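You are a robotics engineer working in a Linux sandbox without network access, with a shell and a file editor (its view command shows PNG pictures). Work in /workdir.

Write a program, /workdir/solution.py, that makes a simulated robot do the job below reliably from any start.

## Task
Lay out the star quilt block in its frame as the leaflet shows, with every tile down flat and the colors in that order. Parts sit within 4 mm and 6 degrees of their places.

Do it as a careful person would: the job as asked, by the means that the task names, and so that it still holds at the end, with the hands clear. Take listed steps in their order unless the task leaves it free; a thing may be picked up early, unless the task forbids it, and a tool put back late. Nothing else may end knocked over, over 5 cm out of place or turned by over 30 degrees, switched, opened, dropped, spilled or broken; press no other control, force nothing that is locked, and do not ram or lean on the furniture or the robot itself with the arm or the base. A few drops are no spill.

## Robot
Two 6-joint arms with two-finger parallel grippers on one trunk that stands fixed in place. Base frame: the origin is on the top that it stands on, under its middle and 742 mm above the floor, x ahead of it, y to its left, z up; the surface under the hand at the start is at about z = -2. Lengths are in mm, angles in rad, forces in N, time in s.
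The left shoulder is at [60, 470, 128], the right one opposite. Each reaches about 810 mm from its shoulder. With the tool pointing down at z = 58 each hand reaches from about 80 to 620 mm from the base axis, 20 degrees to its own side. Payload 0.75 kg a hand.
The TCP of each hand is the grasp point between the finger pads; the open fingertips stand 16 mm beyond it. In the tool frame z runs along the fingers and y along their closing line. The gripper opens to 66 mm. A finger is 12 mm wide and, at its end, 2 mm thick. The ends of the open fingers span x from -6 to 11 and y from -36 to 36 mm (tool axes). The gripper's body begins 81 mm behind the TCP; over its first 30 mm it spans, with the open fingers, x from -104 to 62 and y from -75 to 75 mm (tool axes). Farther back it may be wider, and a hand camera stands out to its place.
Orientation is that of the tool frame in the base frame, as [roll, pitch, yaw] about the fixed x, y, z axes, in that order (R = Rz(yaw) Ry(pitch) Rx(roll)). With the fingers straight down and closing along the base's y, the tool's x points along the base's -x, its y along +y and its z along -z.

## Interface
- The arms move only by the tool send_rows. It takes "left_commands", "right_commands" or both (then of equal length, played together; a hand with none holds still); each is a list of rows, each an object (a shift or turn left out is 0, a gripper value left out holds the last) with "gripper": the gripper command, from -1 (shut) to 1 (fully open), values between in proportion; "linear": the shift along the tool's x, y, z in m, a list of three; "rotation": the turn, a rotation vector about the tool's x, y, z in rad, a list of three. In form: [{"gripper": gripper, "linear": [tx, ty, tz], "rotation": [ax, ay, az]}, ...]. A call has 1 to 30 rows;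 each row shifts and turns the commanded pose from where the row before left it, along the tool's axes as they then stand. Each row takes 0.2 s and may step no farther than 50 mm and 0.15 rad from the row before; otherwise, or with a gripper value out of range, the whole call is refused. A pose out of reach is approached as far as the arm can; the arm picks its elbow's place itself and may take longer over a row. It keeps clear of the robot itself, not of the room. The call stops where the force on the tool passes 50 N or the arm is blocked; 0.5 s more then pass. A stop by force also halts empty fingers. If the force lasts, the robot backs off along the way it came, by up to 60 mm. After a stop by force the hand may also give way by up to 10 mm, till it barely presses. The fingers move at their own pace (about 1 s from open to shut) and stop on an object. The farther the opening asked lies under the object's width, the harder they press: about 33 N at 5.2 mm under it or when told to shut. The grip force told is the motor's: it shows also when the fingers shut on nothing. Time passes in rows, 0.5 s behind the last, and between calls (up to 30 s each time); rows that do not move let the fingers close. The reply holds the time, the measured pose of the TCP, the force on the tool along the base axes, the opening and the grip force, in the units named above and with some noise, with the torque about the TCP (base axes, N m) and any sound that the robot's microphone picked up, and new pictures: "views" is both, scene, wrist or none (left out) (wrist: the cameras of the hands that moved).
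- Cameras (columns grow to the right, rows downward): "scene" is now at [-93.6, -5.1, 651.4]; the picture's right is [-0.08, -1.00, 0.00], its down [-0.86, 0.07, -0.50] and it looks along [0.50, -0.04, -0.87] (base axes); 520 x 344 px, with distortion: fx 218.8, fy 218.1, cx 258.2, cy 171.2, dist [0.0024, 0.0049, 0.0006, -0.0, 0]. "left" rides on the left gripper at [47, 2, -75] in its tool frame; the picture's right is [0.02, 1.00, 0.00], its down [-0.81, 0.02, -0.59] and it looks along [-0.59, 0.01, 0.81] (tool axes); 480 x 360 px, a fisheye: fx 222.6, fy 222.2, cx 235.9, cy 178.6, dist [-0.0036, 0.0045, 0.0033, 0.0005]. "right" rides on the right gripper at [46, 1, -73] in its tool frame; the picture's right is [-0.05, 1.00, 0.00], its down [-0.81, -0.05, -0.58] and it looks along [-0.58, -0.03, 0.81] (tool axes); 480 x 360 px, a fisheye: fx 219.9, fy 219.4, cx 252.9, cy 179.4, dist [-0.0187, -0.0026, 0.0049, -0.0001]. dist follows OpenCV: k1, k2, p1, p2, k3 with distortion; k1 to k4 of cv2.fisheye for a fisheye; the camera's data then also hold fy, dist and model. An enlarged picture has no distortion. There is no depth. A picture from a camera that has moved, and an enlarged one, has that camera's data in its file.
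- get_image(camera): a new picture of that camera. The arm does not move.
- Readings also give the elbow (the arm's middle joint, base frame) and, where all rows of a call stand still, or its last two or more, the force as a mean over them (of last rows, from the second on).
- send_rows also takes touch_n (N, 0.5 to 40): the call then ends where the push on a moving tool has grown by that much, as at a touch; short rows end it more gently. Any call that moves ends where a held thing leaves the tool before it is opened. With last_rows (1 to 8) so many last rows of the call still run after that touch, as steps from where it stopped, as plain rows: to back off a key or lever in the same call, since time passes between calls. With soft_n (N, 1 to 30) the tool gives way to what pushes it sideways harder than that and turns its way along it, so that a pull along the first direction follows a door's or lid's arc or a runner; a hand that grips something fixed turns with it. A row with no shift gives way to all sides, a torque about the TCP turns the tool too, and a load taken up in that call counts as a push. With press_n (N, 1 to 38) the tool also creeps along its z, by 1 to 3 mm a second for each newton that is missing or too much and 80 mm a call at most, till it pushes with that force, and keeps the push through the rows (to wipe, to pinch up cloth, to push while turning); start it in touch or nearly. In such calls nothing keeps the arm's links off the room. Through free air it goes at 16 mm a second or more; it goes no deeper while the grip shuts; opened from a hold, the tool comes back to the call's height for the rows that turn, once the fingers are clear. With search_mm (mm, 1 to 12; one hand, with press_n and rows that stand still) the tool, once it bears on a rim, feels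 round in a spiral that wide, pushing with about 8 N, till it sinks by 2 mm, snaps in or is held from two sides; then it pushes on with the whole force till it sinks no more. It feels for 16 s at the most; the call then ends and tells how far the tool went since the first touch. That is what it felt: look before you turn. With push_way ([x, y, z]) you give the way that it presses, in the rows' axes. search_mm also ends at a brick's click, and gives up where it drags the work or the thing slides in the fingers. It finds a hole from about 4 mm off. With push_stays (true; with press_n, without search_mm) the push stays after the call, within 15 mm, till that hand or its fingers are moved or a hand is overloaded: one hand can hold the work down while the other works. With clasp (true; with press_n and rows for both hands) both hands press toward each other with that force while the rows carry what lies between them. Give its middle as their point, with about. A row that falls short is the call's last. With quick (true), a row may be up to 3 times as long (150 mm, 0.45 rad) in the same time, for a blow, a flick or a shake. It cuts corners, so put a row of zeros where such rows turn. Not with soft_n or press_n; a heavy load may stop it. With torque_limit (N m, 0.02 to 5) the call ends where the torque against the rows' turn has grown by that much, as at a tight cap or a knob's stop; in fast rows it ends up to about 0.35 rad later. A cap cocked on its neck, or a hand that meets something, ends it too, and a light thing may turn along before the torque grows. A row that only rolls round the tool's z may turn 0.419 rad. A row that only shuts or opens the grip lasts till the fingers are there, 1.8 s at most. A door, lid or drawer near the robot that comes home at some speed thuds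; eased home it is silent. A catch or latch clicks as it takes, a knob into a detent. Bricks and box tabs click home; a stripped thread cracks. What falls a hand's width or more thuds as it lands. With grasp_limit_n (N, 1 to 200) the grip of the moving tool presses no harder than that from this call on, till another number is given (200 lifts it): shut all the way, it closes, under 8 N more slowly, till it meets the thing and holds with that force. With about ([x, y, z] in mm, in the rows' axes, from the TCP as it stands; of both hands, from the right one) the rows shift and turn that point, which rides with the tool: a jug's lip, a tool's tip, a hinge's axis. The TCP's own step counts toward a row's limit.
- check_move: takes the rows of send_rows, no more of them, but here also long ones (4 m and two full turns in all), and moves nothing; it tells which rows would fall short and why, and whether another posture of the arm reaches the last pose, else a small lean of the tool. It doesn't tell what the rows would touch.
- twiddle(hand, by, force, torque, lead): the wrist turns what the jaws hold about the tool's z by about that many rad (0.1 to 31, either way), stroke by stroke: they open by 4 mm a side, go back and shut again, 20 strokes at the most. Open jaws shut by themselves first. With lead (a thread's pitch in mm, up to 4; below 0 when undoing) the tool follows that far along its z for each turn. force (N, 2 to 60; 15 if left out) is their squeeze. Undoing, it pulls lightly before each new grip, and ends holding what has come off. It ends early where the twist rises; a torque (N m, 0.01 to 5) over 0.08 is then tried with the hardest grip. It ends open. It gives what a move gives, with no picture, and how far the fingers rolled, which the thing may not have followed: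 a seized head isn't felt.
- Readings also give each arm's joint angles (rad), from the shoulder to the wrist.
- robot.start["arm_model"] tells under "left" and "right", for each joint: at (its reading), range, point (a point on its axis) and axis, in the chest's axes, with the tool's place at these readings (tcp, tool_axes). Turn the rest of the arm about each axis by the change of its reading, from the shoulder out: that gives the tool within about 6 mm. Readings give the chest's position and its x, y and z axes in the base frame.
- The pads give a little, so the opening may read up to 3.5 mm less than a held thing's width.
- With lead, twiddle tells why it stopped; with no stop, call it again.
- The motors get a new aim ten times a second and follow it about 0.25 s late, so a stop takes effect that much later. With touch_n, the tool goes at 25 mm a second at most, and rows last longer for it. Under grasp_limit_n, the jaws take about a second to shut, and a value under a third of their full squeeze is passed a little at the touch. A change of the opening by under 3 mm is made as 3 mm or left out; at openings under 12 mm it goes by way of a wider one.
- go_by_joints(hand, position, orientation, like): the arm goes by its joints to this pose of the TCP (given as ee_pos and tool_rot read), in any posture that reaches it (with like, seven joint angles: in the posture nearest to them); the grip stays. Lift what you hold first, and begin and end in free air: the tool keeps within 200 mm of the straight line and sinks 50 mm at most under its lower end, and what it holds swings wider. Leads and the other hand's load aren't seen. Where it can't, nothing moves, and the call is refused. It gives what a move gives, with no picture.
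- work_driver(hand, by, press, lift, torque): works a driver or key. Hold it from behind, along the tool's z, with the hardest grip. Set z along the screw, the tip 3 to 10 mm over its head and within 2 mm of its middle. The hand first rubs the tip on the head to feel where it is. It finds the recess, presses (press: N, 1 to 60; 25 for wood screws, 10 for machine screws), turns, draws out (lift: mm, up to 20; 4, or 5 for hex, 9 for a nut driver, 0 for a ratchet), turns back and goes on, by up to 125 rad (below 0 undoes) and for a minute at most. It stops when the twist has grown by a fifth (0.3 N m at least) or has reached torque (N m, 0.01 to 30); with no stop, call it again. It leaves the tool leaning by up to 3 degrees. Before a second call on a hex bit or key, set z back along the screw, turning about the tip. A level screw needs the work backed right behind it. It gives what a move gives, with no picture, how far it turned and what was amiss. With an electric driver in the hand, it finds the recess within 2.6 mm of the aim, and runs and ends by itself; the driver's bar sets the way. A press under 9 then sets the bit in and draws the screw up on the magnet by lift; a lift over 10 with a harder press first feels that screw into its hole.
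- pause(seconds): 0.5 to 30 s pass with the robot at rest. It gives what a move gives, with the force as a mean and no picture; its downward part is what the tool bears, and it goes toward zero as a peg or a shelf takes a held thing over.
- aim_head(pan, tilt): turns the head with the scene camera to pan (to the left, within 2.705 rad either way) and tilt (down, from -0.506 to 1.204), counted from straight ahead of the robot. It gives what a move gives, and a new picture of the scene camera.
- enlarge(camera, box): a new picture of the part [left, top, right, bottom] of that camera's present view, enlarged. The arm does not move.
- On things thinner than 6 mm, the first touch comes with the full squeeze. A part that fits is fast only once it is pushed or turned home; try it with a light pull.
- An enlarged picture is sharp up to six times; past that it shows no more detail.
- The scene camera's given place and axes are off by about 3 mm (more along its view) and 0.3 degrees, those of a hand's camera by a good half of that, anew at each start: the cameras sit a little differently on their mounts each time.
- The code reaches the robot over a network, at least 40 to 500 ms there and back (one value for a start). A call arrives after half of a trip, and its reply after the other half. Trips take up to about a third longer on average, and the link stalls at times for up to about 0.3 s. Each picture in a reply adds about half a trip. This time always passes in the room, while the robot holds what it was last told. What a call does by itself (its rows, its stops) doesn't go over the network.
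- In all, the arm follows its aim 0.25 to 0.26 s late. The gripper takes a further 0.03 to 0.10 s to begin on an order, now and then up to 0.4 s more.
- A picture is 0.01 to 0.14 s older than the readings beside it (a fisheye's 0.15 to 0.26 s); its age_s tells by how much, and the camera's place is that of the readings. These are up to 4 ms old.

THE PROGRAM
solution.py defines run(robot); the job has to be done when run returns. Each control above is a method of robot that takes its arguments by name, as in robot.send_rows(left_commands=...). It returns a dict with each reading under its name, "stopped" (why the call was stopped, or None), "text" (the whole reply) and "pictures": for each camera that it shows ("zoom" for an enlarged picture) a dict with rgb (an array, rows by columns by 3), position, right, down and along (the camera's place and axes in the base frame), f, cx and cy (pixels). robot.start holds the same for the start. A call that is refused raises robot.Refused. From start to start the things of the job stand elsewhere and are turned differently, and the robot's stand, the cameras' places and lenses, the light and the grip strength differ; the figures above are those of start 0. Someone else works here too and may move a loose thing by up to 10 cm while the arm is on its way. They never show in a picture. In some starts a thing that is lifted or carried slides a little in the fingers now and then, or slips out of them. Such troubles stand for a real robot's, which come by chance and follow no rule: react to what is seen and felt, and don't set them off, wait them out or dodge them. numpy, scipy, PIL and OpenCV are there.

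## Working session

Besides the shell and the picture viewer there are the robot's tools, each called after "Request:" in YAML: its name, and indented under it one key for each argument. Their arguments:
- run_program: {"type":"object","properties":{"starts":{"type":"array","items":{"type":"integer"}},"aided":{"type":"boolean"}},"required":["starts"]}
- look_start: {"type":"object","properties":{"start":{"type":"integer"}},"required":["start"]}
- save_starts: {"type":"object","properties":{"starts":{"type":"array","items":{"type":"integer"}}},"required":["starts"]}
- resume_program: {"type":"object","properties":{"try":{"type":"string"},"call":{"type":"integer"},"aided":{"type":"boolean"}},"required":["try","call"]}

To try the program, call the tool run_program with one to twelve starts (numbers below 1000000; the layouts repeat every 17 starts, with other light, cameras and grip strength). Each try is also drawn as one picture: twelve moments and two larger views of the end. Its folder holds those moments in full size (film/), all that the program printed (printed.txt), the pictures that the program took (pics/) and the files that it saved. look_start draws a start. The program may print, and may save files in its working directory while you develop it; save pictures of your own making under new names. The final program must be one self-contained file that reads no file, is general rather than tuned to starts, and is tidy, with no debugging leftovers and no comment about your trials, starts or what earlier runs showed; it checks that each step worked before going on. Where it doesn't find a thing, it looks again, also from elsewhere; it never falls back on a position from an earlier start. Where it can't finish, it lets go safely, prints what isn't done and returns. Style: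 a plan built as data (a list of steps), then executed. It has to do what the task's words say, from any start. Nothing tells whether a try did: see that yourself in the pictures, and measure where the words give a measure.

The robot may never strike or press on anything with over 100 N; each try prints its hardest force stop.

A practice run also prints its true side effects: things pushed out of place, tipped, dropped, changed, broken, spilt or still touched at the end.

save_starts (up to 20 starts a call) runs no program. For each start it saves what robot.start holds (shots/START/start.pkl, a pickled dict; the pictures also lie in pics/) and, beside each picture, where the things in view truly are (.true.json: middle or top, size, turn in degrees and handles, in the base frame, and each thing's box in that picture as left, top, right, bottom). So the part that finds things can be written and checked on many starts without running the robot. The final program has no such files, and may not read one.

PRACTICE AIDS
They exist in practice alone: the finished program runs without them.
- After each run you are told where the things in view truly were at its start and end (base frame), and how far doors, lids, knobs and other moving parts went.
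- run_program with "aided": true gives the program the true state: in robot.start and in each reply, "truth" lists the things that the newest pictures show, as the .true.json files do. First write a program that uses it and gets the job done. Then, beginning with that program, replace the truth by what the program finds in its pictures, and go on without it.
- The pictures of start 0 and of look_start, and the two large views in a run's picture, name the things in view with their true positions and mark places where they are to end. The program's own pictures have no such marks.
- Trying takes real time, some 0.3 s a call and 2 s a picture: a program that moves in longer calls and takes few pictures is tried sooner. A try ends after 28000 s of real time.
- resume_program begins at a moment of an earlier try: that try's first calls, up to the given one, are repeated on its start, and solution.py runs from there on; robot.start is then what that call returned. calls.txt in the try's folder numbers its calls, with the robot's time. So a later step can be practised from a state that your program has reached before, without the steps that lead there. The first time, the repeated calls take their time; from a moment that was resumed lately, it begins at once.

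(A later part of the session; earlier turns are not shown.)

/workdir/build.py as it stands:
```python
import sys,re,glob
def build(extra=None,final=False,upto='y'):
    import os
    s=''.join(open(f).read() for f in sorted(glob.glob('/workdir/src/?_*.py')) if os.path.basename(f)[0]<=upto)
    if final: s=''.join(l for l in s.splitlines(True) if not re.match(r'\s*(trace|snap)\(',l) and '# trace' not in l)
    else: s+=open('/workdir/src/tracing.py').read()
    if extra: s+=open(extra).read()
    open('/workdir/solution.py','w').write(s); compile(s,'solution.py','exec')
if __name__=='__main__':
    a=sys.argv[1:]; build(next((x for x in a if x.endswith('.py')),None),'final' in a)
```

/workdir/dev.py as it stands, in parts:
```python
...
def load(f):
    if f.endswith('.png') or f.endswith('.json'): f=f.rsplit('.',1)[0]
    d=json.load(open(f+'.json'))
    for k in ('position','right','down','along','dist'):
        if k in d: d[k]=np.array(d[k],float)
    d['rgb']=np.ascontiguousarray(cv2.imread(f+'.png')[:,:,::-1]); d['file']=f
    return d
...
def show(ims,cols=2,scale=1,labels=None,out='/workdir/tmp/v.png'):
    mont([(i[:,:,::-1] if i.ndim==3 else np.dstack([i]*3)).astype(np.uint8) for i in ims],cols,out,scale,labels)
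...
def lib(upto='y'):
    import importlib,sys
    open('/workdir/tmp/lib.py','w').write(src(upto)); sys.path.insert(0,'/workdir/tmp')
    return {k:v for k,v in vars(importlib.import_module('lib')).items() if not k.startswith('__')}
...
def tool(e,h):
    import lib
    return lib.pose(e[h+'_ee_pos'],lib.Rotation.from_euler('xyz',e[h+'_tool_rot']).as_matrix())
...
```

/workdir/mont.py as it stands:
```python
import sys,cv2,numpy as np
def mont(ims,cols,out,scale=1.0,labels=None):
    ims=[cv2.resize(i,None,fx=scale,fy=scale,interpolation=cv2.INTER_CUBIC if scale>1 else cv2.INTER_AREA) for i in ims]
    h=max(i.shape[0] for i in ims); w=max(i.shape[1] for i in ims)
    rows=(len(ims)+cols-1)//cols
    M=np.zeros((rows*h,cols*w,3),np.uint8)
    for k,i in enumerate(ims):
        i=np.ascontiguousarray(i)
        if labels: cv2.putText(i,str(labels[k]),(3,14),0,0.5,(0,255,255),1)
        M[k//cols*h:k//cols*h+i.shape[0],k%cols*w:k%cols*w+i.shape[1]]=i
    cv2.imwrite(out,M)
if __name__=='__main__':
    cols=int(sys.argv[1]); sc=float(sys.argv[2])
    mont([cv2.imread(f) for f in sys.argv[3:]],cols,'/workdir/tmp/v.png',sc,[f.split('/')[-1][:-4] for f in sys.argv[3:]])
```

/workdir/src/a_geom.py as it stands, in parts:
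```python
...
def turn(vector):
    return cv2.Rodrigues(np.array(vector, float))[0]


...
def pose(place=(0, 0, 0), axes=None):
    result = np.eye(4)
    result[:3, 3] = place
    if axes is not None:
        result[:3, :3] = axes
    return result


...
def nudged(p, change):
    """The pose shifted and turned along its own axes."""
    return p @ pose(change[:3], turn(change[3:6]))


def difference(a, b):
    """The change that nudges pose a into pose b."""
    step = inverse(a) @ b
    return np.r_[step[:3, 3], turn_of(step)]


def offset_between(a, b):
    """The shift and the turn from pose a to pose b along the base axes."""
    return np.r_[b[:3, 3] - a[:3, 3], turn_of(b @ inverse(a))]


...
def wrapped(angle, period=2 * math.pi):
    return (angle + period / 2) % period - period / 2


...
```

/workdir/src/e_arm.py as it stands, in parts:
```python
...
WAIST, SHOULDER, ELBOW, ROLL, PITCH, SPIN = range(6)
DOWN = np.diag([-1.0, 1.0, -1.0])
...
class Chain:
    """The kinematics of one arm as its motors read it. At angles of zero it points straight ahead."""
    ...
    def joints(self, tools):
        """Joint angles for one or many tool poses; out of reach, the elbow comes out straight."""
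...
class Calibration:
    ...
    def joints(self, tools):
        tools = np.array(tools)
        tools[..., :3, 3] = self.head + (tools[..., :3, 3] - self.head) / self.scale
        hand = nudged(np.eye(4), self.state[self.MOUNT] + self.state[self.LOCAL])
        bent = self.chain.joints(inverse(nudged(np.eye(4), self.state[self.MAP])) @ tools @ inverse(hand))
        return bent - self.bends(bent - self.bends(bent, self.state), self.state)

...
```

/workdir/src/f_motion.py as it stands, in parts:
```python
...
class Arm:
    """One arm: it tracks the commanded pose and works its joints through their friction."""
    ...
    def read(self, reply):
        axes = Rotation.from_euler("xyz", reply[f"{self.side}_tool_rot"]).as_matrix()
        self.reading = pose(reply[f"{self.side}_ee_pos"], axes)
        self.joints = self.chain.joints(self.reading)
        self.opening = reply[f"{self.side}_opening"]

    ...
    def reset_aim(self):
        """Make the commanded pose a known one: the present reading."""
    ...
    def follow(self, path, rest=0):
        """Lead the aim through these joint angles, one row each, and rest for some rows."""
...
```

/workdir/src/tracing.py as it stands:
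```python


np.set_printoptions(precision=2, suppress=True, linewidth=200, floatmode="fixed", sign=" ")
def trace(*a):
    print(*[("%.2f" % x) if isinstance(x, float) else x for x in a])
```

Request:
run_program:
  starts: [11]

```text
start 11: the program ran to its end; ended at 189 s after 178 calls; force stops 0; side effects: none; picture: runs/007_start11/film.png
truly, at the start (base frame, mm): diamond tile middle [303.0, -239.0, 20.0], turned 101.0 degrees; diamond tile middle [122.0, 127.0, 10.0], turned 147.0 degrees; diamond tile middle [478.0, 193.0, 20.0], turned -117.0 degrees; diamond tile middle [90.0, -172.0, 10.0], turned 82.0 degrees; diamond tile middle [317.0, 182.0, 20.0], turned -63.0 degrees; diamond tile middle [472.0, -257.0, 20.0], turned -141.0 degrees; diamond tile middle [418.0, 166.0, 20.0], turned 92.0 degrees; diamond tile middle [396.0, -244.0, 20.0], turned -141.0 degrees; triangle tile middle [291.0, 286.0, 20.0], turned 17.0 degrees; triangle tile middle [416.0, 408.0, 13.0], turned 24.0 degrees; triangle tile middle [325.0, -416.0, 20.0], turned 150.0 degrees; triangle tile middle [405.0, -479.0, 15.0], turned 84.0 degrees; square tile middle [220.0, 322.0, 19.0], turned -97.0 degrees; square tile middle [556.0, 357.0, 16.0], turned -179.0 degrees; square tile middle [276.0, -448.0, 20.0], turned -79.0 degrees; square tile middle [490.0, -443.0, 20.0], turned -111.0 degrees
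truly, at the end (base frame, mm): diamond tile middle [303.0, -239.0, 20.0], turned 101.0 degrees; diamond tile middle [122.0, 127.0, 10.0], turned 147.0 degrees; diamond tile middle [478.0, 193.0, 20.0], turned -117.0 degrees; diamond tile middle [90.0, -172.0, 10.0], turned 82.0 degrees; diamond tile middle [317.0, 182.0, 20.0], turned -63.0 degrees; diamond tile middle [472.0, -257.0, 20.0], turned -141.0 degrees; diamond tile middle [418.0, 166.0, 20.0], turned 92.0 degrees; diamond tile middle [396.0, -244.0, 20.0], turned -141.0 degrees; triangle tile middle [291.0, 286.0, 20.0], turned 17.0 degrees; triangle tile middle [416.0, 408.0, 13.0], turned 24.0 degrees; triangle tile middle [325.0, -416.0, 20.0], turned 150.0 degrees; triangle tile middle [405.0, -479.0, 15.0], turned 84.0 degrees; square tile middle [220.0, 322.0, 19.0], turned -97.0 degrees; square tile middle [556.0, 357.0, 16.0], turned -179.0 degrees; square tile middle [276.0, -448.0, 20.0], turned -79.0 degrees; square tile middle [490.0, -443.0, 20.0], turned -111.0 degrees
0 4 10:0 20:0 30:19 40:19 50:19 60:106 70:106 80:94 90:94 100:94 90:94 80:94 70:94 60:94 50:94 40:57 30:36 20:40 10:40 0:52 -10:-22 -20:-22 -30:-22 -40:-21 -30:-21 -20:-21 -10:-19 0:12 [ 0.05  0.09  0.22  0.41  1.28  0.33]
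0 3 10:9 20:9 30:18 40:18 50:18 60:80 70:80 80:80 90:80 100:80 90:80 80:80 70:80 60:80 50:79 40:80 30:80 20:22 10:23 0:23 -10:2 -20:2 -30:2 -40:2 -30:2 -20:2 -10:2 0:2 [ 0.04  0.10  0.21  0.78  0.35  0.10]
0 5 10:7 20:7 30:7 40:7 50:46 60:47 70:47 80:47 90:47 100:47 90:47 80:47 70:47 60:47 50:47 40:51 30:51 20:34 10:34 0:34 -10:34 -20:34 -30:34 -40:-16 -30:-16 -20:-26 -10:-29 0:-22 [ 0.06  0.07  0.14  0.25  0.42  0.80]
0.4 4 10:16 20:40 30:17 40:56 50:52 60:70 70:82 80:112 90:133 100:94 90:131 80:112 70:109 60:92 50:110 40:36 30:43 20:39 10:14 0:2 -10:-36 -20:-4 -30:-16 -40:-45 -30:-30 -20:-8 -10:-11 0:-6 [ 0.07  0.09  0.25  0.46  1.79  0.26]
0.4 3 10:13 20:18 30:65 40:80 50:80 60:72 70:75 80:74 90:130 100:133 90:133 80:146 70:119 60:62 50:86 40:70 30:75 20:83 10:77 0:67 -10:25 -20:28 -30:-46 -40:-15 -30:-15 -20:-15 -10:-15 0:-15 [ 0.09  0.13  0.38  1.93  0.70  0.53]
0.4 5 10:-9 20:0 30:-12 40:0 50:-12 60:31 70:42 80:40 90:44 100:57 90:57 80:72 70:59 60:64 50:16 40:21 30:20 20:32 10:3 0:-15 -10:2 -20:-45 -30:-34 -40:-34 -30:-36 -20:-37 -10:-34 0:-44 [ 0.08  0.10  0.28  0.63  0.77  1.17]
clock: 189.0
left_ee_pos: [379.1, 9.7, 95.9]
left_tool_rot: [3.138, -0.415, -1.14]
left_ft_force: [-3.5, 3.0, -1.4]
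left_mean force: [-2.5, 3.4, -1.74]
left_ft_torque: [-0.04, -0.08, 0.01]
left_opening: 65.9
left_grasp_force: 0.0
left_joint angles: [0.934, 0.49, 0.0, 1.372, 0.112, 0.876, 2.882]
left_elbow: [174.8, 314.0, 365.0]
right_ee_pos: [334.2, -468.7, 273.5]
right_tool_rot: [-3.138, -0.016, -3.14]
right_ft_force: [4.8, 0.1, 1.9]
right_mean force: [3.94, 0.45, 2.05]
right_ft_torque: [-0.06, -0.02, -0.05]
right_opening: 65.9
right_grasp_force: 0.0
right_joint angles: [0.007, -0.262, 0.0, 1.698, -0.002, 1.721, 0.003]
right_elbow: [40.0, -469.9, 433.0]
chest position: [0.2, -0.2, 128.0]
chest axes: [[1.0, 0.0, 0.0], [0.0, 1.0, 0.0], [0.0, 0.0, 1.0]]
head pan, tilt: [-0.063, 1.051]
```

```bash
cd /workdir && sed -n '1,12p' runs/007_start11/calls.txt | cut -c1-400; cat > p1.py <<'E'
def run(robot):
    import pickle
    A={h:Arm(robot,h) for h in ('left','right')}
    def go(a,T):
        g=a.calibration.joints(T); n=int(max(abs(g-a.aim).max()/.06,1))+3
        a.follow([a.aim+(g-a.aim)*s for s in (1-np.cos(np.linspace(0,np.pi,n+1)[1:]))/2],1)
    for h,sg in (('left',1),('right',-1)):
        a=A[h]; a.reset_aim(); go(a,pose((330,470*sg,280),DOWN))
    a=A['left']; log=[]
    T=pose((380,0,110),turn((0,0,2))@DOWN@turn((0,.45,0))); go(a,T)
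    a.follow([a.joints+np.radians((0,-1.2,-.4,0,-.2,0))],2); q0=a.joints; c0=a.aim
    s0=a.send
    def send(*x,**k):
        a.last=s0(*x,**k); return a.last
    a.send=send
    for j in (PITCH,ROLL,SPIN):
        for s in [1]*30+[-1]*30:
            g=a.aim+np.eye(6)[j]*s*np.radians(.1)
            a.follow([g]); log.append((j,a.aim,a.joints,a.reading,a.last['left_joint angles'],a.last['left_ft_torque'],a.last['left_ft_force']))
    pickle.dump((log,vars(a.chain)),open('log.pkl','wb'))
    print(robot.check_move(left_commands=[dict(linear=[0,0,.0123]),dict(linear=[.2,0,.2])])['text'])
E
python3 build.py p1.py
```

```text
1 1.1 s pause
2 1.9 s go_by_joints
3 6.2 s send_rows
4 7.3 s pause
5 8.1 s go_by_joints
6 12.2 s send_rows
7 18.9 s send_rows
8 23.9 s send_rows
9 25.1 s send_rows
10 26.0 s send_rows
11 27.0 s send_rows
12 28.0 s send_rows
```

Request:
run_program:
  starts: [11]

```text
start 11: the program ran to its end; ended at 163 s after 190 calls; force stops 0; side effects: none; picture: runs/008_start11/film.png
truly, at the start (base frame, mm): diamond tile middle [303.0, -239.0, 20.0], turned 101.0 degrees; diamond tile middle [122.0, 127.0, 10.0], turned 147.0 degrees; diamond tile middle [478.0, 193.0, 20.0], turned -117.0 degrees; diamond tile middle [90.0, -172.0, 10.0], turned 82.0 degrees; diamond tile middle [317.0, 182.0, 20.0], turned -63.0 degrees; diamond tile middle [472.0, -257.0, 20.0], turned -141.0 degrees; diamond tile middle [418.0, 166.0, 20.0], turned 92.0 degrees; diamond tile middle [396.0, -244.0, 20.0], turned -141.0 degrees; triangle tile middle [291.0, 286.0, 20.0], turned 17.0 degrees; triangle tile middle [416.0, 408.0, 13.0], turned 24.0 degrees; triangle tile middle [325.0, -416.0, 20.0], turned 150.0 degrees; triangle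 tile middle [405.0, -479.0, 15.0], turned 84.0 degrees; square tile middle [220.0, 322.0, 19.0], turned -97.0 degrees; square tile middle [556.0, 357.0, 16.0], turned -179.0 degrees; square tile middle [276.0, -448.0, 20.0], turned -79.0 degrees; square tile middle [490.0, -443.0, 20.0], turned -111.0 degrees
truly, at the end (base frame, mm): diamond tile middle [303.0, -239.0, 20.0], turned 101.0 degrees; diamond tile middle [122.0, 127.0, 10.0], turned 147.0 degrees; diamond tile middle [478.0, 193.0, 20.0], turned -117.0 degrees; diamond tile middle [90.0, -172.0, 10.0], turned 82.0 degrees; diamond tile middle [317.0, 182.0, 20.0], turned -63.0 degrees; diamond tile middle [472.0, -257.0, 20.0], turned -141.0 degrees; diamond tile middle [418.0, 166.0, 20.0], turned 92.0 degrees; diamond tile middle [396.0, -244.0, 20.0], turned -141.0 degrees; triangle tile middle [291.0, 286.0, 20.0], turned 17.0 degrees; triangle tile middle [416.0, 408.0, 13.0], turned 24.0 degrees; triangle tile middle [325.0, -416.0, 20.0], turned 150.0 degrees; triangle tile middle [405.0, -479.0, 15.0], turned 84.0 degrees; square tile middle [220.0, 322.0, 19.0], turned -97.0 degrees; square tile middle [556.0, 357.0, 16.0], turned -179.0 degrees; square tile middle [276.0, -448.0, 20.0], turned -79.0 degrees; square tile middle [490.0, -443.0, 20.0], turned -111.0 degrees
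left hand would fall short: row 2 (row 2: joint 2 at its end (1 is at the shoulder); short by 162.0 mm and 0.0 rad; no clear posture reaches the last pose from here)
```

```bash
cd /workdir && cat > t19.py <<'E'
from dev import *
globals().update(lib())
log,cv=pickle.load(open('runs/008_start11/log.pkl','rb')); C=Chain.__new__(Chain); vars(C).update(cv)
A=np.array([l[1] for l in log]); Q=np.array([l[2] for l in log]); JA=np.array([l[4] for l in log])[:,[0,1,3,4,5,6]]*(-1,1,1,-1,1,-1)
def rounded(q):
    T=C.tool(q); return C.joints(pose(T[:3,3].round(),Rotation.from_euler('xyz',Rotation.from_matrix(T[:3,:3]).as_euler('xyz').round(2)).as_matrix()))
R=np.array([rounded(q) for q in A])
im=np.full((900,1500,3),255,np.uint8)
for k,j in enumerate((3,4,5)):
    for D,col in ((A,(0,0,0)),(R,(0,180,0)),(Q,(255,0,0)),(JA-(JA-Q).mean(0),(0,0,255))):
        y=260+k*300-np.degrees(D[:,j]-A[0,j])*70; x=np.arange(len(y))*8+20
        cv2.polylines(im,[np.int32(np.c_[np.repeat(x,2)[1:],np.repeat(y,2)[:-1]])],False,col,1,cv2.LINE_AA)
show([im],1)
E
python3 t19.py
```

```text
(no output)
```

View /workdir/tmp/v.png

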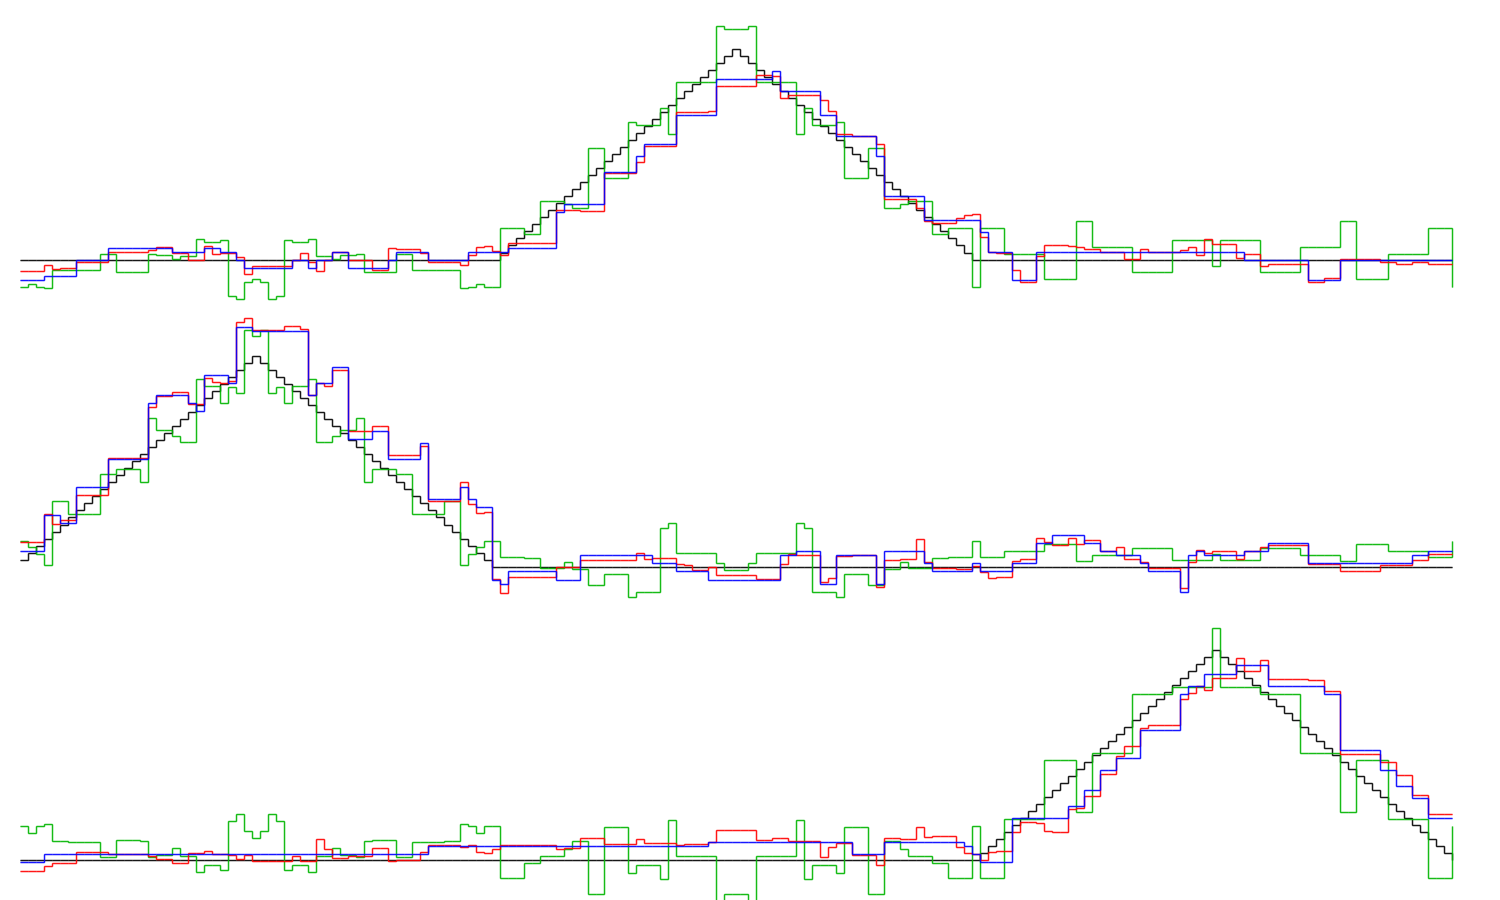

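```bash
cd /workdir && cat >> t19.py <<'E'
np.set_printoptions(precision=2,suppress=True,linewidth=200,floatmode='fixed',sign=' ')
def J(q):
    t=[C.tool(q+s) for s in 1e-4*np.eye(7,6,-1)]; return np.column_stack([offset_between(t[0],x)/1e-4 for x in t[1:]])*np.array([.001]*3+[1]*3)[:,None]
for i,l in enumerate(log[:62]):
    T=C.tool(l[1]); tau=J(l[2]).T@np.r_[l[6],l[5]]
    print(i,T[:3,3].round(1),(Rotation.from_matrix(T[:3,:3]).as_euler('xyz')*100).round(1),np.int32(np.round(np.degrees(JA[i]-JA[0])*10)),tau)
E
python3 t19.py | sed 's/  */ /g'
```

```text
0 [ 381.60 7.10 112.90] [-313.60 -45.10 -114.80] [ 0 0 0 0 0 0] [-0.15 0.02 0.23 -0.07 0.15 -0.06]
1 [ 381.40 7.40 112.80] [-313.70 -44.90 -114.80] [ 0 0 0 0 0 0] [-0.54 0.24 -0.39 -0.17 -0.30 -0.03]
2 [ 381.20 7.60 112.60] [-313.70 -44.80 -114.80] [ 0 0 0 0 0 0] [-0.22 0.30 -0.26 -0.14 -0.24 -0.07]
3 [ 381.00 7.80 112.50] [-313.80 -44.60 -114.80] [ 0 0 0 1 5 1] [-0.19 0.49 1.18 -0.03 0.66 -0.01]
4 [ 380.70 8.10 112.30] [-313.80 -44.40 -114.80] [ 0 0 0 1 5 1] [-0.25 -0.17 -0.25 -0.09 -0.07 -0.01]
5 [ 380.50 8.30 112.20] [-313.90 -44.30 -114.80] [ 0 0 0 1 4 1] [ 0.28 -0.41 -0.99 -0.00 -0.54 -0.03]
6 [ 380.30 8.50 112.00] [-313.90 -44.10 -114.80] [ 0 0 0 1 4 1] [ 0.03 -0.51 -1.07 -0.07 -0.55 -0.02]
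7 [ 380.10 8.80 111.90] [-313.90 -43.90 -114.80] [ 0 0 0 3 9 1] [ 0.24 0.77 1.04 0.14 0.44 0.05]
8 [ 379.90 9.00 111.70] [-314.00 -43.80 -114.80] [ 0 0 0 3 9 1] [ 0.06 0.94 0.91 0.02 0.32 -0.00]
9 [ 379.70 9.30 111.60] [-314.00 -43.60 -114.80] [ 0 0 0 3 9 1] [ 0.01 0.35 0.38 0.01 0.15 -0.02]
10 [ 379.50 9.50 111.50] [-314.10 -43.40 -114.80] [ 0 0 0 3 9 1] [ 0.22 -0.02 -0.42 0.04 -0.24 0.02]
11 [ 379.30 9.70 111.30] [-314.10 -43.20 -114.80] [ 0 0 0 5 13 1] [-0.71 0.42 0.77 -0.19 0.38 0.01]
12 [ 379.10 10.00 111.20] [ 314.10 -43.10 -114.80] [ 0 0 0 5 13 1] [-0.29 0.32 0.75 -0.07 0.42 -0.01]
13 [ 378.90 10.20 111.00] [ 314.10 -42.90 -114.80] [ 0 0 0 5 13 1] [ 0.14 0.92 0.92 0.04 0.31 -0.01]
14 [ 378.70 10.50 110.90] [ 314.10 -42.70 -114.80] [ 0 0 0 5 13 1] [ 0.13 0.60 -0.22 -0.03 -0.28 -0.03]
15 [ 378.40 10.70 110.80] [ 314.00 -42.60 -114.80] [ 0 0 0 5 13 1] [ 0.24 -0.17 -0.63 0.00 -0.36 -0.01]
16 [ 378.20 11.00 110.60] [ 314.00 -42.40 -114.80] [ 0 0 -1 5 21 1] [-0.48 0.92 2.11 0.00 1.20 0.02]
17 [ 378.00 11.20 110.50] [ 313.90 -42.20 -114.80] [ 0 0 -1 5 22 1] [ 0.31 1.12 2.23 0.24 1.19 0.05]
18 [ 377.80 11.40 110.30] [ 313.90 -42.10 -114.80] [ 0 0 -1 5 22 1] [-0.08 1.10 2.15 0.13 1.14 0.07]
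19 [ 377.60 11.70 110.20] [ 313.80 -41.90 -114.80] [ 0 0 -1 4 22 1] [-0.13 -0.03 0.31 0.00 0.26 0.01]
20 [ 377.40 11.90 110.10] [ 313.80 -41.70 -114.80] [ 0 0 -1 4 22 1] [ 0.13 0.23 0.25 0.08 0.13 0.01]
21 [ 377.20 12.20 109.90] [ 313.70 -41.60 -114.80] [ 0 0 -1 4 21 1] [ 0.18 -0.28 -0.75 0.09 -0.41 0.06]
22 [ 377.00 12.40 109.80] [ 313.70 -41.40 -114.80] [ 0 0 -1 4 20 1] [-0.47 -0.22 -0.89 -0.12 -0.53 0.04]
23 [ 376.80 12.60 109.70] [ 313.60 -41.20 -114.80] [ 0 0 -1 5 25 1] [-0.44 0.61 0.70 -0.05 0.29 0.05]
24 [ 376.50 12.90 109.50] [ 313.60 -41.10 -114.80] [ 0 0 -1 5 25 1] [-0.06 0.01 -0.32 0.01 -0.20 0.01]
25 [ 376.30 13.10 109.40] [ 313.50 -40.90 -114.80] [ 0 0 -1 4 25 1] [-0.13 0.13 -0.18 -0.04 -0.14 -0.02]
26 [ 376.10 13.40 109.30] [ 313.50 -40.70 -114.80] [ 0 0 -1 4 24 1] [-0.30 0.26 0.01 -0.10 -0.04 -0.05]
27 [ 375.90 13.60 109.10] [ 313.50 -40.60 -114.80] [ 0 0 -1 3 32 1] [ 0.12 1.09 1.79 0.08 0.89 -0.04]
28 [ 375.70 13.90 109.00] [ 313.40 -40.40 -114.80] [ 0 0 -1 2 32 1] [-0.28 0.13 0.83 -0.09 0.62 -0.06]
29 [ 375.50 14.10 108.90] [ 313.40 -40.20 -114.80] [ 0 0 -1 2 32 1] [ 0.27 0.37 0.96 0.13 0.60 0.00]
30 [ 375.70 13.90 109.00] [ 313.40 -40.40 -114.80] [ 0 0 -1 2 32 1] [-0.15 -0.15 0.55 -0.03 0.51 -0.05]
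31 [ 375.90 13.60 109.10] [ 313.50 -40.60 -114.80] [ 0 0 -1 2 32 1] [-0.20 0.69 1.32 -0.04 0.74 -0.04]
32 [ 376.10 13.40 109.30] [ 313.50 -40.70 -114.80] [ 0 0 -1 2 32 1] [ 0.05 1.00 1.33 0.08 0.63 -0.03]
33 [ 376.30 13.10 109.40] [ 313.50 -40.90 -114.80] [ 0 0 -1 2 32 1] [ 0.32 0.55 1.74 0.06 1.09 -0.10]
34 [ 376.50 12.90 109.50] [ 313.60 -41.10 -114.80] [ 0 0 -1 3 32 1] [ 0.32 0.24 1.44 0.10 1.01 -0.02]
35 [ 376.80 12.60 109.70] [ 313.60 -41.20 -114.80] [ 1 0 -3 3 32 1] [-0.28 0.28 1.59 -0.05 1.06 -0.05]
36 [ 377.00 12.40 109.80] [ 313.70 -41.40 -114.80] [ 0 0 -3 2 22 1] [ 0.26 -0.53 -0.79 0.01 -0.42 -0.04]
37 [ 377.20 12.20 109.90] [ 313.70 -41.60 -114.80] [ 0 0 -3 3 24 1] [-0.12 0.08 0.27 -0.06 0.13 -0.05]
38 [ 377.40 11.90 110.10] [ 313.80 -41.70 -114.80] [ 0 0 -3 3 24 1] [ 0.17 -0.08 0.48 0.02 0.36 -0.02]
39 [ 377.60 11.70 110.20] [ 313.80 -41.90 -114.80] [ 1 0 -3 4 26 1] [-0.39 0.92 2.18 -0.04 1.25 0.01]
40 [ 377.80 11.40 110.30] [ 313.90 -42.10 -114.80] [ 1 0 -3 4 26 1] [-0.18 0.43 1.09 -0.04 0.65 -0.01]
41 [ 378.00 11.20 110.50] [ 313.90 -42.20 -114.80] [ 0 0 -2 2 16 1] [-0.01 0.02 -1.03 -0.05 -0.70 -0.03]
42 [ 378.20 11.00 110.60] [ 314.00 -42.40 -114.80] [ 0 0 -2 2 16 1] [ 0.33 -0.12 -0.53 0.08 -0.36 -0.05]
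43 [ 378.40 10.70 110.80] [ 314.00 -42.60 -114.80] [ 0 0 -2 2 16 1] [ 0.44 -0.26 -0.69 0.10 -0.45 -0.05]
44 [ 378.70 10.50 110.90] [ 314.10 -42.70 -114.80] [ 0 0 -2 2 17 1] [-0.38 -0.01 0.52 -0.12 0.38 -0.03]
45 [ 378.90 10.20 111.00] [ 314.10 -42.90 -114.80] [ 0 0 -2 2 17 1] [-0.04 0.02 0.46 0.00 0.30 -0.05]
46 [ 379.10 10.00 111.20] [ 314.10 -43.10 -114.80] [ 0 0 -2 3 13 1] [ 0.53 -0.34 -0.55 0.09 -0.28 -0.04]
47 [ 379.30 9.70 111.30] [-314.10 -43.20 -114.80] [ 0 0 -2 4 13 1] [ 0.51 0.39 0.61 0.16 0.27 0.01]
48 [ 379.50 9.50 111.50] [-314.10 -43.40 -114.80] [ 0 0 -2 4 13 1] [-0.44 0.18 0.56 -0.14 0.33 -0.03]
49 [ 379.70 9.30 111.60] [-314.00 -43.60 -114.80] [ 0 0 -2 4 13 1] [ 0.09 0.75 0.89 -0.01 0.37 -0.07]
50 [ 379.90 9.00 111.70] [-314.00 -43.80 -114.80] [ 1 0 -2 4 15 1] [ 0.43 0.42 1.67 0.12 1.00 -0.05]
51 [ 380.10 8.80 111.90] [-313.90 -43.90 -114.80] [ 0 0 -2 3 7 2] [ 0.11 -0.56 -1.34 -0.01 -0.75 -0.02]
52 [ 380.30 8.50 112.00] [-313.90 -44.10 -114.80] [ 0 0 -2 3 7 2] [ 0.40 -0.62 -1.21 0.03 -0.62 -0.06]
53 [ 380.50 8.30 112.20] [-313.90 -44.30 -114.80] [ 0 0 -2 3 7 2] [ 0.34 0.00 -0.06 0.06 -0.05 -0.03]
54 [ 380.70 8.10 112.30] [-313.80 -44.40 -114.80] [ 0 0 -2 3 7 2] [-0.01 0.50 -0.04 -0.01 -0.21 -0.06]
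55 [ 381.00 7.80 112.50] [-313.80 -44.60 -114.80] [ 0 0 -2 3 9 2] [ 0.01 0.79 1.22 0.01 0.57 -0.03]
56 [ 381.20 7.60 112.60] [-313.70 -44.80 -114.80] [ 0 0 -2 4 7 2] [-0.15 0.76 0.98 -0.04 0.48 -0.02]
57 [ 381.40 7.40 112.80] [-313.70 -44.90 -114.80] [ 0 0 -2 4 6 2] [ 0.58 0.30 0.56 0.14 0.35 -0.05]
58 [ 381.60 7.10 112.90] [-313.60 -45.10 -114.80] [ 0 0 -2 4 6 2] [-0.34 0.30 0.96 -0.07 0.62 -0.04]
59 [ 381.80 6.90 113.00] [-313.60 -45.30 -114.80] [ 0 0 -1 4 -4 2] [ 0.03 -0.55 -1.45 -0.01 -0.84 0.03]
60 [ 382.00 7.00 113.00] [-313.40 -45.20 -114.90] [ 0 0 0 4 -5 2] [-0.11 -0.93 -1.84 -0.05 -0.97 0.06]
61 [ 382.20 7.20 113.00] [-313.20 -45.20 -115.00] [ 0 0 0 5 -3 2] [ 0.34 -0.42 -0.75 0.05 -0.46 0.00]
```

```bash
cd /workdir && cat > t19.py <<'E'
from dev import *
globals().update(lib())
log,cv=pickle.load(open('runs/008_start11/log.pkl','rb')); C=Chain.__new__(Chain); vars(C).update(cv)
A=np.array([l[1] for l in log]); Q=np.array([l[2] for l in log]); JA=np.array([l[4] for l in log])[:,[0,1,3,4,5,6]]*(-1,1,1,-1,1,-1); JA=JA-(JA-Q).mean(0)
def J(q):
    t=[C.tool(q+s) for s in 1e-4*np.eye(7,6,-1)]; return np.column_stack([offset_between(t[0],x)/1e-4 for x in t[1:]])*np.array([.001]*3+[1]*3)[:,None]
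tau=np.array([J(l[2]).T@np.r_[l[6],l[5]] for l in log])
eul=lambda T:Rotation.from_matrix(T[:3,:3]).as_euler('xyz'); mat=lambda e:Rotation.from_euler('xyz',e).as_matrix()
rd=lambda x,s:np.round(x/s)*s
def score(f):
    R=np.array([C.joints(f(C.tool(A[i]),log[i-1][3])) for i in range(1,len(A))])
    return np.array([np.corrcoef(R[:,j]-JA[1:,j],tau[1:,j])[0,1] for j in range(6)])
print('none',score(lambda T,M:T))
for s in (.005,np.radians(.5),.01):
  for p in (.01,1):
    print(s,p,'abs',score(lambda T,M:pose(rd(T[:3,3],p),mat(rd(eul(T),s)))),
    'tool',score(lambda T,M:nudged(M,rd(difference(M,T),np.r_[p,p,p,s,s,s]))),
    'eul',score(lambda T,M:pose(M[:3,3]+rd((T-M)[:3,3],p),mat(eul(M)+rd(wrapped(eul(T)-eul(M)),s)))))
for i in range(30): print(np.degrees(Q[i]-JA[i]),log[i][3][:3,3],eul(log[i][3])*1000)
E
python3 t19.py | sed 's/  */ /g'
```

```text
none [ 0.12 -0.09 0.05 -0.37 -0.8 -0.55]
0.005 0.01 abs [ 0.14 -0.02 0.03 -0.33 -0.67 -0.48] tool [ 0.18 -0.17 0.13 -0.36 -0.74 -0.51] eul [ 0.13 -0.01 0.05 -0.33 -0.73 -0.49]
0.005 1 abs [ 0.13 -0.01 0.01 -0.32 -0.66 -0.48] tool [ 0.19 0.02 -0. -0.35 -0.7 -0.49] eul [ 0.11 -0.01 0.03 -0.32 -0.71 -0.5 ]
0.008726646259971648 0.01 abs [ 0.11 0.13 -0.1 -0.27 -0.59 -0.4 ] tool [ 0.1 -0.03 0.07 -0.32 -0.63 -0.4 ] eul [-0.02 -0.01 0.05 -0.08 -0.61 -0.47]
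0.008726646259971648 1 abs [ 0.1 0.12 -0.11 -0.27 -0.56 -0.4 ] tool [ 0.13 0.08 -0.02 -0.32 -0.6 -0.4 ] eul [-0.03 -0.01 0.04 -0.07 -0.6 -0.47]
0.01 0.01 abs [ 0.05 0.03 -0.01 -0.25 -0.51 -0.38] tool [ 0.05 0.11 -0.07 -0.21 -0.46 -0.32] eul [-0.04 0.09 -0.06 -0.09 -0.44 -0.34]
0.01 1 abs [ 0.04 0.03 -0.02 -0.25 -0.52 -0.39] tool [ 0.08 0.18 -0.14 -0.21 -0.42 -0.32] eul [-0.04 0.07 -0.06 -0.08 -0.42 -0.34]
[-0. 0.06 -0.11 0.12 0.14 -0.12] [378.9 8.8 98.1] [ 3135. -420. -1141.]
[-0. 0.06 -0.11 0.12 0.14 -0.12] [378.9 8.8 98.1] [ 3135. -420. -1141.]
[-0. 0.06 -0.11 0.12 0.14 -0.12] [378.9 8.8 98.1] [ 3135. -420. -1141.]
[ 0.01 -0. 0.01 0.15 0.02 -0.18] [378. 10.4 97.4] [ 3135. -412. -1143.]
[ 0.02 -0.04 0.08 0.1 -0.12 -0.13] [378.1 10.3 97.5] [ 3135. -414. -1143.]
[ 0.02 0.01 -0.02 0.11 0.04 -0.13] [378.3 10.1 97.6] [ 3135. -414. -1143.]
[ 0.02 0.01 -0.02 0.11 0.04 -0.13] [378.3 10.1 97.6] [ 3135. -414. -1143.]
[ 0.03 -0.03 0.04 -0.03 -0.1 0.03] [377.6 11.4 97. ] [ 3136. -407. -1147.]
[ 0.03 -0.03 0.04 -0.03 -0.1 0.03] [377.6 11.4 97. ] [ 3136. -407. -1147.]
[ 0.03 -0.03 0.04 -0.03 -0.1 0.03] [377.6 11.4 97. ] [ 3136. -407. -1147.]
[ 0.03 -0.03 0.04 -0.03 -0.1 0.03] [377.6 11.4 97. ] [ 3136. -407. -1147.]
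[ 0.05 0.07 -0.07 -0.06 0.02 -0. ] [377.2 12.6 96.1] [ 3136. -398. -1148.]
[ 0.05 0.07 -0.07 -0.06 0.02 -0. ] [377.2 12.6 96.1] [ 3136. -398. -1148.]
[ 0.05 0.07 -0.07 -0.06 0.02 -0. ] [377.2 12.6 96.1] [ 3136. -398. -1148.]
[ 0.05 0.07 -0.07 -0.06 0.02 -0. ] [377.2 12.6 96.1] [ 3136. -398. -1148.]
[ 0.05 0.07 -0.07 -0.06 0.02 -0. ] [377.2 12.6 96.1] [ 3136. -398. -1148.]
[ 0.04 -0.07 0.16 -0.04 -0.06 -0.03] [375.4 14.8 95.7] [ 3133. -386. -1148.]
[ 0.03 -0.03 0.08 0.01 -0.01 -0.07] [375.3 14.9 95.7] [ 3133. -384. -1148.]
[ 0.03 -0.03 0.08 0.01 -0.01 -0.07] [375.3 14.9 95.7] [ 3133. -384. -1148.]
[ 0.04 -0.01 0.02 -0.02 0.04 -0.12] [375.2 14.7 95.8] [ 3131. -384. -1146.]
[ 0.04 -0.01 0.02 -0.02 0.04 -0.12] [375.2 14.7 95.8] [ 3131. -384. -1146.]
[ 0.06 -0.01 0.03 -0.11 -0.01 0.01] [375.5 14.3 96. ] [ 3131. -387. -1147.]
[ 0.06 -0.01 0.03 -0.11 0.11 0.01] [375.5 14.3 96. ] [ 3131. -387. -1147.]
[ 0.05 0.03 -0.01 0.03 -0.04 0.04] [375.2 15.4 95.3] [ 3133. -380. -1150.]
[ 0.06 0.02 0.03 -0.08 -0.1 0. ] [375. 15.2 95.3] [ 3131. -381. -1148.]
[ 0.05 0.01 0.05 -0.02 -0.11 -0.01] [374.9 15.2 95.3] [ 3131. -381. -1148.]
[ 0.04 0.02 0.01 -0.02 0.03 -0.02] [374.9 15.1 95.4] [ 3131. -381. -1148.]
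[ 0.01 -0. -0.03 0.04 0.07 -0.07] [372.9 16.8 94.8] [ 3126. -368. -1147.]
[ 0.05 0.02 -0.06 -0.08 0.13 -0.01] [372.6 16.6 94.8] [ 3122. -368. -1145.]
[ 0.02 -0.01 -0. 0.03 0.02 -0.1 ] [372.8 16.4 94.9] [ 3124. -370. -1145.]
```

```bash
cd /workdir && sed -i '/^eul=/,$d' t19.py && cat >> t19.py <<'E'
for k,j in enumerate((4,3,5)):
    for ph in (0,1): s=slice(60*k+30*ph+6,60*k+30*ph+30); print(j,ph,tau[s,j].mean().round(2),tau[s,j].std().round(2),np.degrees(A-JA)[s,j].mean().round(2))
for i in range(120,180): print(i,'%.1f'%np.degrees(A[i,5]-A[0,5]),np.int32(np.round(np.degrees(JA[i]-A[0])*10))[3:],tau[i,3:],end=' | ' if i%2==0 else '\n')
E
python3 t19.py | sed 's/  */ /g'
```

```text
4 0 0.23 0.51 -0.26
4 1 0.1 0.55 -0.44
3 0 -0.14 0.07 0.35
3 1 0.04 0.07 -0.21
5 0 -0.07 0.03 0.38
5 1 0.05 0.03 -0.47
120 0.1 [ 4 -2 0] [-0.06 -0.79 0.02] | 121 0.2 [ 1 -2 0] [-0.06 -0.5 -0.05]
122 0.3 [ 1 -2 0] [ 0.12 -0.16 -0.02] | 123 0.4 [ 1 -2 0] [-0.01 -0.22 -0.02]
124 0.5 [-3 -1 6] [ 0.03 -0.16 -0.04] | 125 0.6 [-3 -1 6] [-0.28 0.02 -0.08]
126 0.7 [-3 -1 6] [ 0.07 0.1 -0.03] | 127 0.8 [1 2 6] [-0.1 0.77 -0.1 ]
128 0.9 [1 2 6] [-0.07 0.9 -0.09] | 129 1.0 [1 3 6] [-0.02 0.72 -0.07]
130 1.1 [1 3 6] [-0.18 0.65 -0.11] | 131 1.2 [1 3 8] [-0.11 0.49 -0.1 ]
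132 1.3 [1 3 8] [ 0.09 0.39 -0.07] | 133 1.4 [ 1 2 10] [-0.16 0.29 -0.11]
134 1.5 [ 1 2 10] [-0.03 0.1 -0.1 ] | 135 1.6 [ 1 1 13] [-0.07 0.22 -0.08]
136 1.7 [ 1 1 13] [-0.22 0.34 -0.09] | 137 1.8 [ 1 1 15] [-0.03 0.26 -0.07]
138 1.9 [ 1 1 15] [ 0.01 0.26 -0.09] | 139 2.0 [ 1 1 15] [-0.19 0.29 -0.09]
140 2.1 [ 1 -1 19] [-0.1 -0.13 -0.07] | 141 2.2 [ 1 -2 19] [-0.14 -0.41 -0.07]
142 2.3 [ 1 -2 19] [-0.13 -0.25 -0.04] | 143 2.4 [ 1 -2 19] [-0. -0.3 -0.02]
144 2.5 [ 1 -2 19] [-0.18 -0.53 -0.05] | 145 2.6 [ 1 -5 24] [-0.07 -0.38 -0.06]
146 2.7 [ 1 1 25] [-0.02 0.35 -0.04] | 147 2.8 [ 1 1 25] [ 0.01 0.82 -0.04]
148 2.9 [ 1 1 27] [-0.07 0.25 -0.07] | 149 3.0 [ 1 1 27] [ 0.03 0.2 -0.02]
150 2.9 [ 1 1 27] [-0.08 0.3 -0.13] | 151 2.8 [ 1 1 27] [-0.09 0.1 -0.08]
152 2.7 [ 1 1 28] [-0.09 -0.04 -0.05] | 153 2.6 [ 0 1 28] [ 0.05 0.35 -0.02]
154 2.5 [ 0 1 28] [-0.07 0.27 0.03] | 155 2.4 [ 0 1 28] [ 0.05 0.83 -0.01]
156 2.3 [ 0 2 25] [0.13 0.79 0.09] | 157 2.2 [ 0 2 25] [0.12 0.72 0.01]
158 2.1 [ 0 2 25] [0.19 0.71 0.05] | 159 2.0 [ 0 2 25] [0.1 0.81 0.02]
160 1.9 [ 0 2 25] [-0. 1. 0.07] | 161 1.8 [-3 -1 25] [ 0.14 -0.1 0.08]
162 1.7 [-3 -1 25] [ 0.04 -0.05 0.1 ] | 163 1.6 [-3 -1 24] [-0.05 -0.38 0.1 ]
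164 1.5 [-3 -1 24] [ 0.14 -0.36 0.1 ] | 165 1.4 [ 0 -1 16] [ 0.07 -0.01 0.04]
166 1.3 [ 0 -1 16] [0.18 0.31 0.04] | 167 1.2 [ 0 -1 16] [0.01 0.23 0.01]
168 1.1 [ 0 -1 16] [-0.2 0.21 0.04] | 169 1.0 [ 0 -1 16] [-0.02 0.22 0.03]
170 0.9 [ 0 -1 13] [0.09 0.38 0.06] | 171 0.8 [ 0 -1 13] [-0.02 0.38 0.06]
172 0.7 [ 0 -1 11] [0.12 0.18 0.05] | 173 0.6 [ 0 -1 11] [0.14 0.41 0.08]
174 0.5 [0 1 9] [0.02 0.36 0.05] | 175 0.4 [0 1 9] [0.23 0.02 0.06]
176 0.3 [0 1 6] [-0.06 0.66 0.03] | 177 0.2 [0 1 6] [0.13 0.9 0.04]
178 0.1 [0 1 6] [0.03 0.08 0.05] | 179 0.0 [0 1 6] [-0.08 -0.01 0.01]
```

```bash
cd /workdir && cat > p1.py <<'E'
def run(robot):
    A={h:Arm(robot,h) for h in ('left','right')}
    def go(a,T):
        g=a.calibration.joints(T); n=int(max(abs(g-a.aim).max()/.06,1))+3
        a.follow([a.aim+(g-a.aim)*s for s in (1-np.cos(np.linspace(0,np.pi,n+1)[1:]))/2],1)
    a=A['left']; a.reset_aim()
    T=pose((560,470,130),DOWN@turn((0,-.2,0))); go(a,T)
    def seq(name,L,pre=None):
        a.reset_aim(); a.follow([a.joints+np.radians((0,-.9,-.3,0,-.1,0))],2); out=[]; q0=a.joints
        for s in L:
            rows=[np.array(s,float)] if pre is None else [np.array(pre),np.array(s)-pre]
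            r=a.send([dict(linear=list(x[:3]/1000),rotation=list(x[3:])) for x in rows]+[dict(linear=[0,0,0])]*4)
            f=r.get('left_mean force',r['left_ft_force']); out.append('%d,%d/%d'%(round(f[0]*10),round(f[1]*10),round(np.degrees(a.joints-q0)[4]*10)))
        print(name,' '.join(out))
    seq('zero',[(0,0,0,0,0,0)]*8)
    seq('tiny',[(.001,0,0,0,0,0)]*8)
    seq('x.2',[(.2,0,0,0,0,0)]*12+[(-.2,0,0,0,0,0)]*12)
    seq('ry.001',[(0,0,0,0,.001,0)]*16+[(0,0,0,0,-.001,0)]*16)
    seq('ry.001 spin',[(0,0,0,0,.001,0)]*16+[(0,0,0,0,-.001,0)]*16,(0,0,0,0,0,.02))
E
python3 build.py p1.py
```

```text
(no output)
```

Request:
run_program:
  starts: [11]

```text
start 11: the program ran to its end; ended at 190 s after 122 calls; force stops 0; side effects: none; picture: runs/009_start11/film.png
truly, at the start (base frame, mm): diamond tile middle [303.0, -239.0, 20.0], turned 101.0 degrees; diamond tile middle [122.0, 127.0, 10.0], turned 147.0 degrees; diamond tile middle [478.0, 193.0, 20.0], turned -117.0 degrees; diamond tile middle [90.0, -172.0, 10.0], turned 82.0 degrees; diamond tile middle [317.0, 182.0, 20.0], turned -63.0 degrees; diamond tile middle [472.0, -257.0, 20.0], turned -141.0 degrees; diamond tile middle [418.0, 166.0, 20.0], turned 92.0 degrees; diamond tile middle [396.0, -244.0, 20.0], turned -141.0 degrees; triangle tile middle [291.0, 286.0, 20.0], turned 17.0 degrees; triangle tile middle [416.0, 408.0, 13.0], turned 24.0 degrees; triangle tile middle [325.0, -416.0, 20.0], turned 150.0 degrees; triangle tile middle [405.0, -479.0, 15.0], turned 84.0 degrees; square tile middle [220.0, 322.0, 19.0], turned -97.0 degrees; square tile middle [556.0, 357.0, 16.0], turned -179.0 degrees; square tile middle [276.0, -448.0, 20.0], turned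 -79.0 degrees; square tile middle [490.0, -443.0, 20.0], turned -111.0 degrees
truly, at the end (base frame, mm): diamond tile middle [303.0, -239.0, 20.0], turned 101.0 degrees; diamond tile middle [122.0, 127.0, 10.0], turned 147.0 degrees; diamond tile middle [478.0, 193.0, 20.0], turned -117.0 degrees; diamond tile middle [90.0, -172.0, 10.0], turned 82.0 degrees; diamond tile middle [317.0, 182.0, 20.0], turned -63.0 degrees; diamond tile middle [472.0, -257.0, 20.0], turned -141.0 degrees; diamond tile middle [418.0, 166.0, 20.0], turned 92.0 degrees; diamond tile middle [396.0, -244.0, 20.0], turned -141.0 degrees; triangle tile middle [291.0, 286.0, 20.0], turned 17.0 degrees; triangle tile middle [416.0, 408.0, 13.0], turned 24.0 degrees; triangle tile middle [325.0, -416.0, 20.0], turned 150.0 degrees; triangle tile middle [405.0, -479.0, 15.0], turned 84.0 degrees; square tile middle [220.0, 322.0, 19.0], turned -97.0 degrees; square tile middle [556.0, 357.0, 16.0], turned -179.0 degrees; square tile middle [276.0, -448.0, 20.0], turned -79.0 degrees; square tile middle [490.0, -443.0, 20.0], turned -111.0 degrees
zero 11,0/0 11,1/0 10,0/0 10,-1/0 8,-2/0 8,2/0 11,-1/0 9,-1/0
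tiny 0,-3/0 2,-1/0 0,-2/0 1,-1/0 0,-5/0 -2,-4/0 0,-3/0 0,-2/0
x.2 42,0/0 45,-3/0 47,-1/0 44,1/0 46,-2/0 48,-2/-2 53,-1/-3 61,-1/-3 62,2/-3 61,-2/-3 44,-1/-3 43,1/-3 44,1/-3 45,-1/-3 45,2/-3 44,0/-3 43,1/-3 44,0/-3 3,-4/-3 5,2/-3 2,0/-3 2,-1/-3 4,0/-3 4,-1/-3
ry.001 20,-2/0 31,-1/0 22,-2/0 -16,-1/4 -18,0/4 -17,-1/4 -17,-1/4 -19,0/4 -18,-2/4 -73,2/9 -65,0/11 -60,1/11 -66,-3/11 -63,-1/11 -59,0/11 -63,3/11 -62,1/11 -62,-2/11 -62,1/11 -60,-2/9 -62,0/9 -62,4/9 -61,2/9 -62,2/9 -60,1/9 -62,0/10 7,1/4 14,-2/4 7,1/2 2,1/2 5,-1/2 4,0/2
ry.001 spin -44,0/4 9,0/2 -36,4/8 -24,0/5 -26,3/5 -16,3/4 -16,1/4 -73,1/10 -58,1/9 -46,-1/9 -45,1/9 -48,3/9 -48,4/13 -57,2/13 -20,1/13 -17,-1/14 -56,1/14 -64,0/14 -23,0/11 -40,4/12 -10,0/9 -5,2/10 21,2/8 -18,0/12 25,0/8 -18,0/9 21,-1/3 8,0/8 49,2/1 39,-2/1 37,1/1 41,-1/1
```

```bash
cd /workdir && cat > p1.py <<'E'
def run(robot):
    import time
    A={h:Arm(robot,h) for h in ('left','right')}
    def go(a,T):
        g=a.calibration.joints(T); n=int(max(abs(g-a.aim).max()/.06,1))+3
        a.follow([a.aim+(g-a.aim)*s for s in (1-np.cos(np.linspace(0,np.pi,n+1)[1:]))/2],1)
    for h,sg in (('left',1),('right',-1)):
        a=A[h]; a.reset_aim(); go(a,pose((330,470*sg,280),DOWN))
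    a=A['left']; m=robot.start['arm_model']['left']; sgn=np.array((-1,1,1,-1,1,-1))
    q00=a.chain.joints(pose(robot.start['chest position'],np.transpose(robot.start['chest axes']))@pose(m['tcp'],np.transpose(m['tool_axes'])))
    T=pose((380,0,90),turn((0,0,2))@DOWN@turn((0,.45,0))); go(a,T)
    a.follow([a.joints+np.radians((0,-1.2,-.4,0,-.2,0))],2); c0=a.aim; g=c0
    for like in (1,0):
      for j in (PITCH,ROLL):
        out=[]; oth=[]; t0=time.time()
        for s in [1]*12+[-1]*12:
            g=g+np.eye(6)[j]*s*np.radians(.1); T=a.chain.tool(g)
            k=dict(like=list(np.array(m['at'])+np.insert((g-q00)*sgn,2,0))) if like else {}
            r=robot.go_by_joints(hand='left',position=T[:3,3].tolist(),orientation=Rotation.from_matrix(T[:3,:3]).as_euler('xyz').tolist(),**k); a.read(r)
            out.append(np.r_[np.degrees([(g-c0)[j],(a.joints-c0)[j]]),r['left_ft_force'][1]]); oth.append(np.degrees(a.joints-c0))
        print(like,j,' '.join('%d:%d(%d)'%(round(c*100),round(q*100),f) for c,q,f in out),np.ptp(oth,axis=0),r['clock'],time.time()-t0)
    print(r['text'][:200])
E
python3 build.py p1.py
```

```text
(no output)
```

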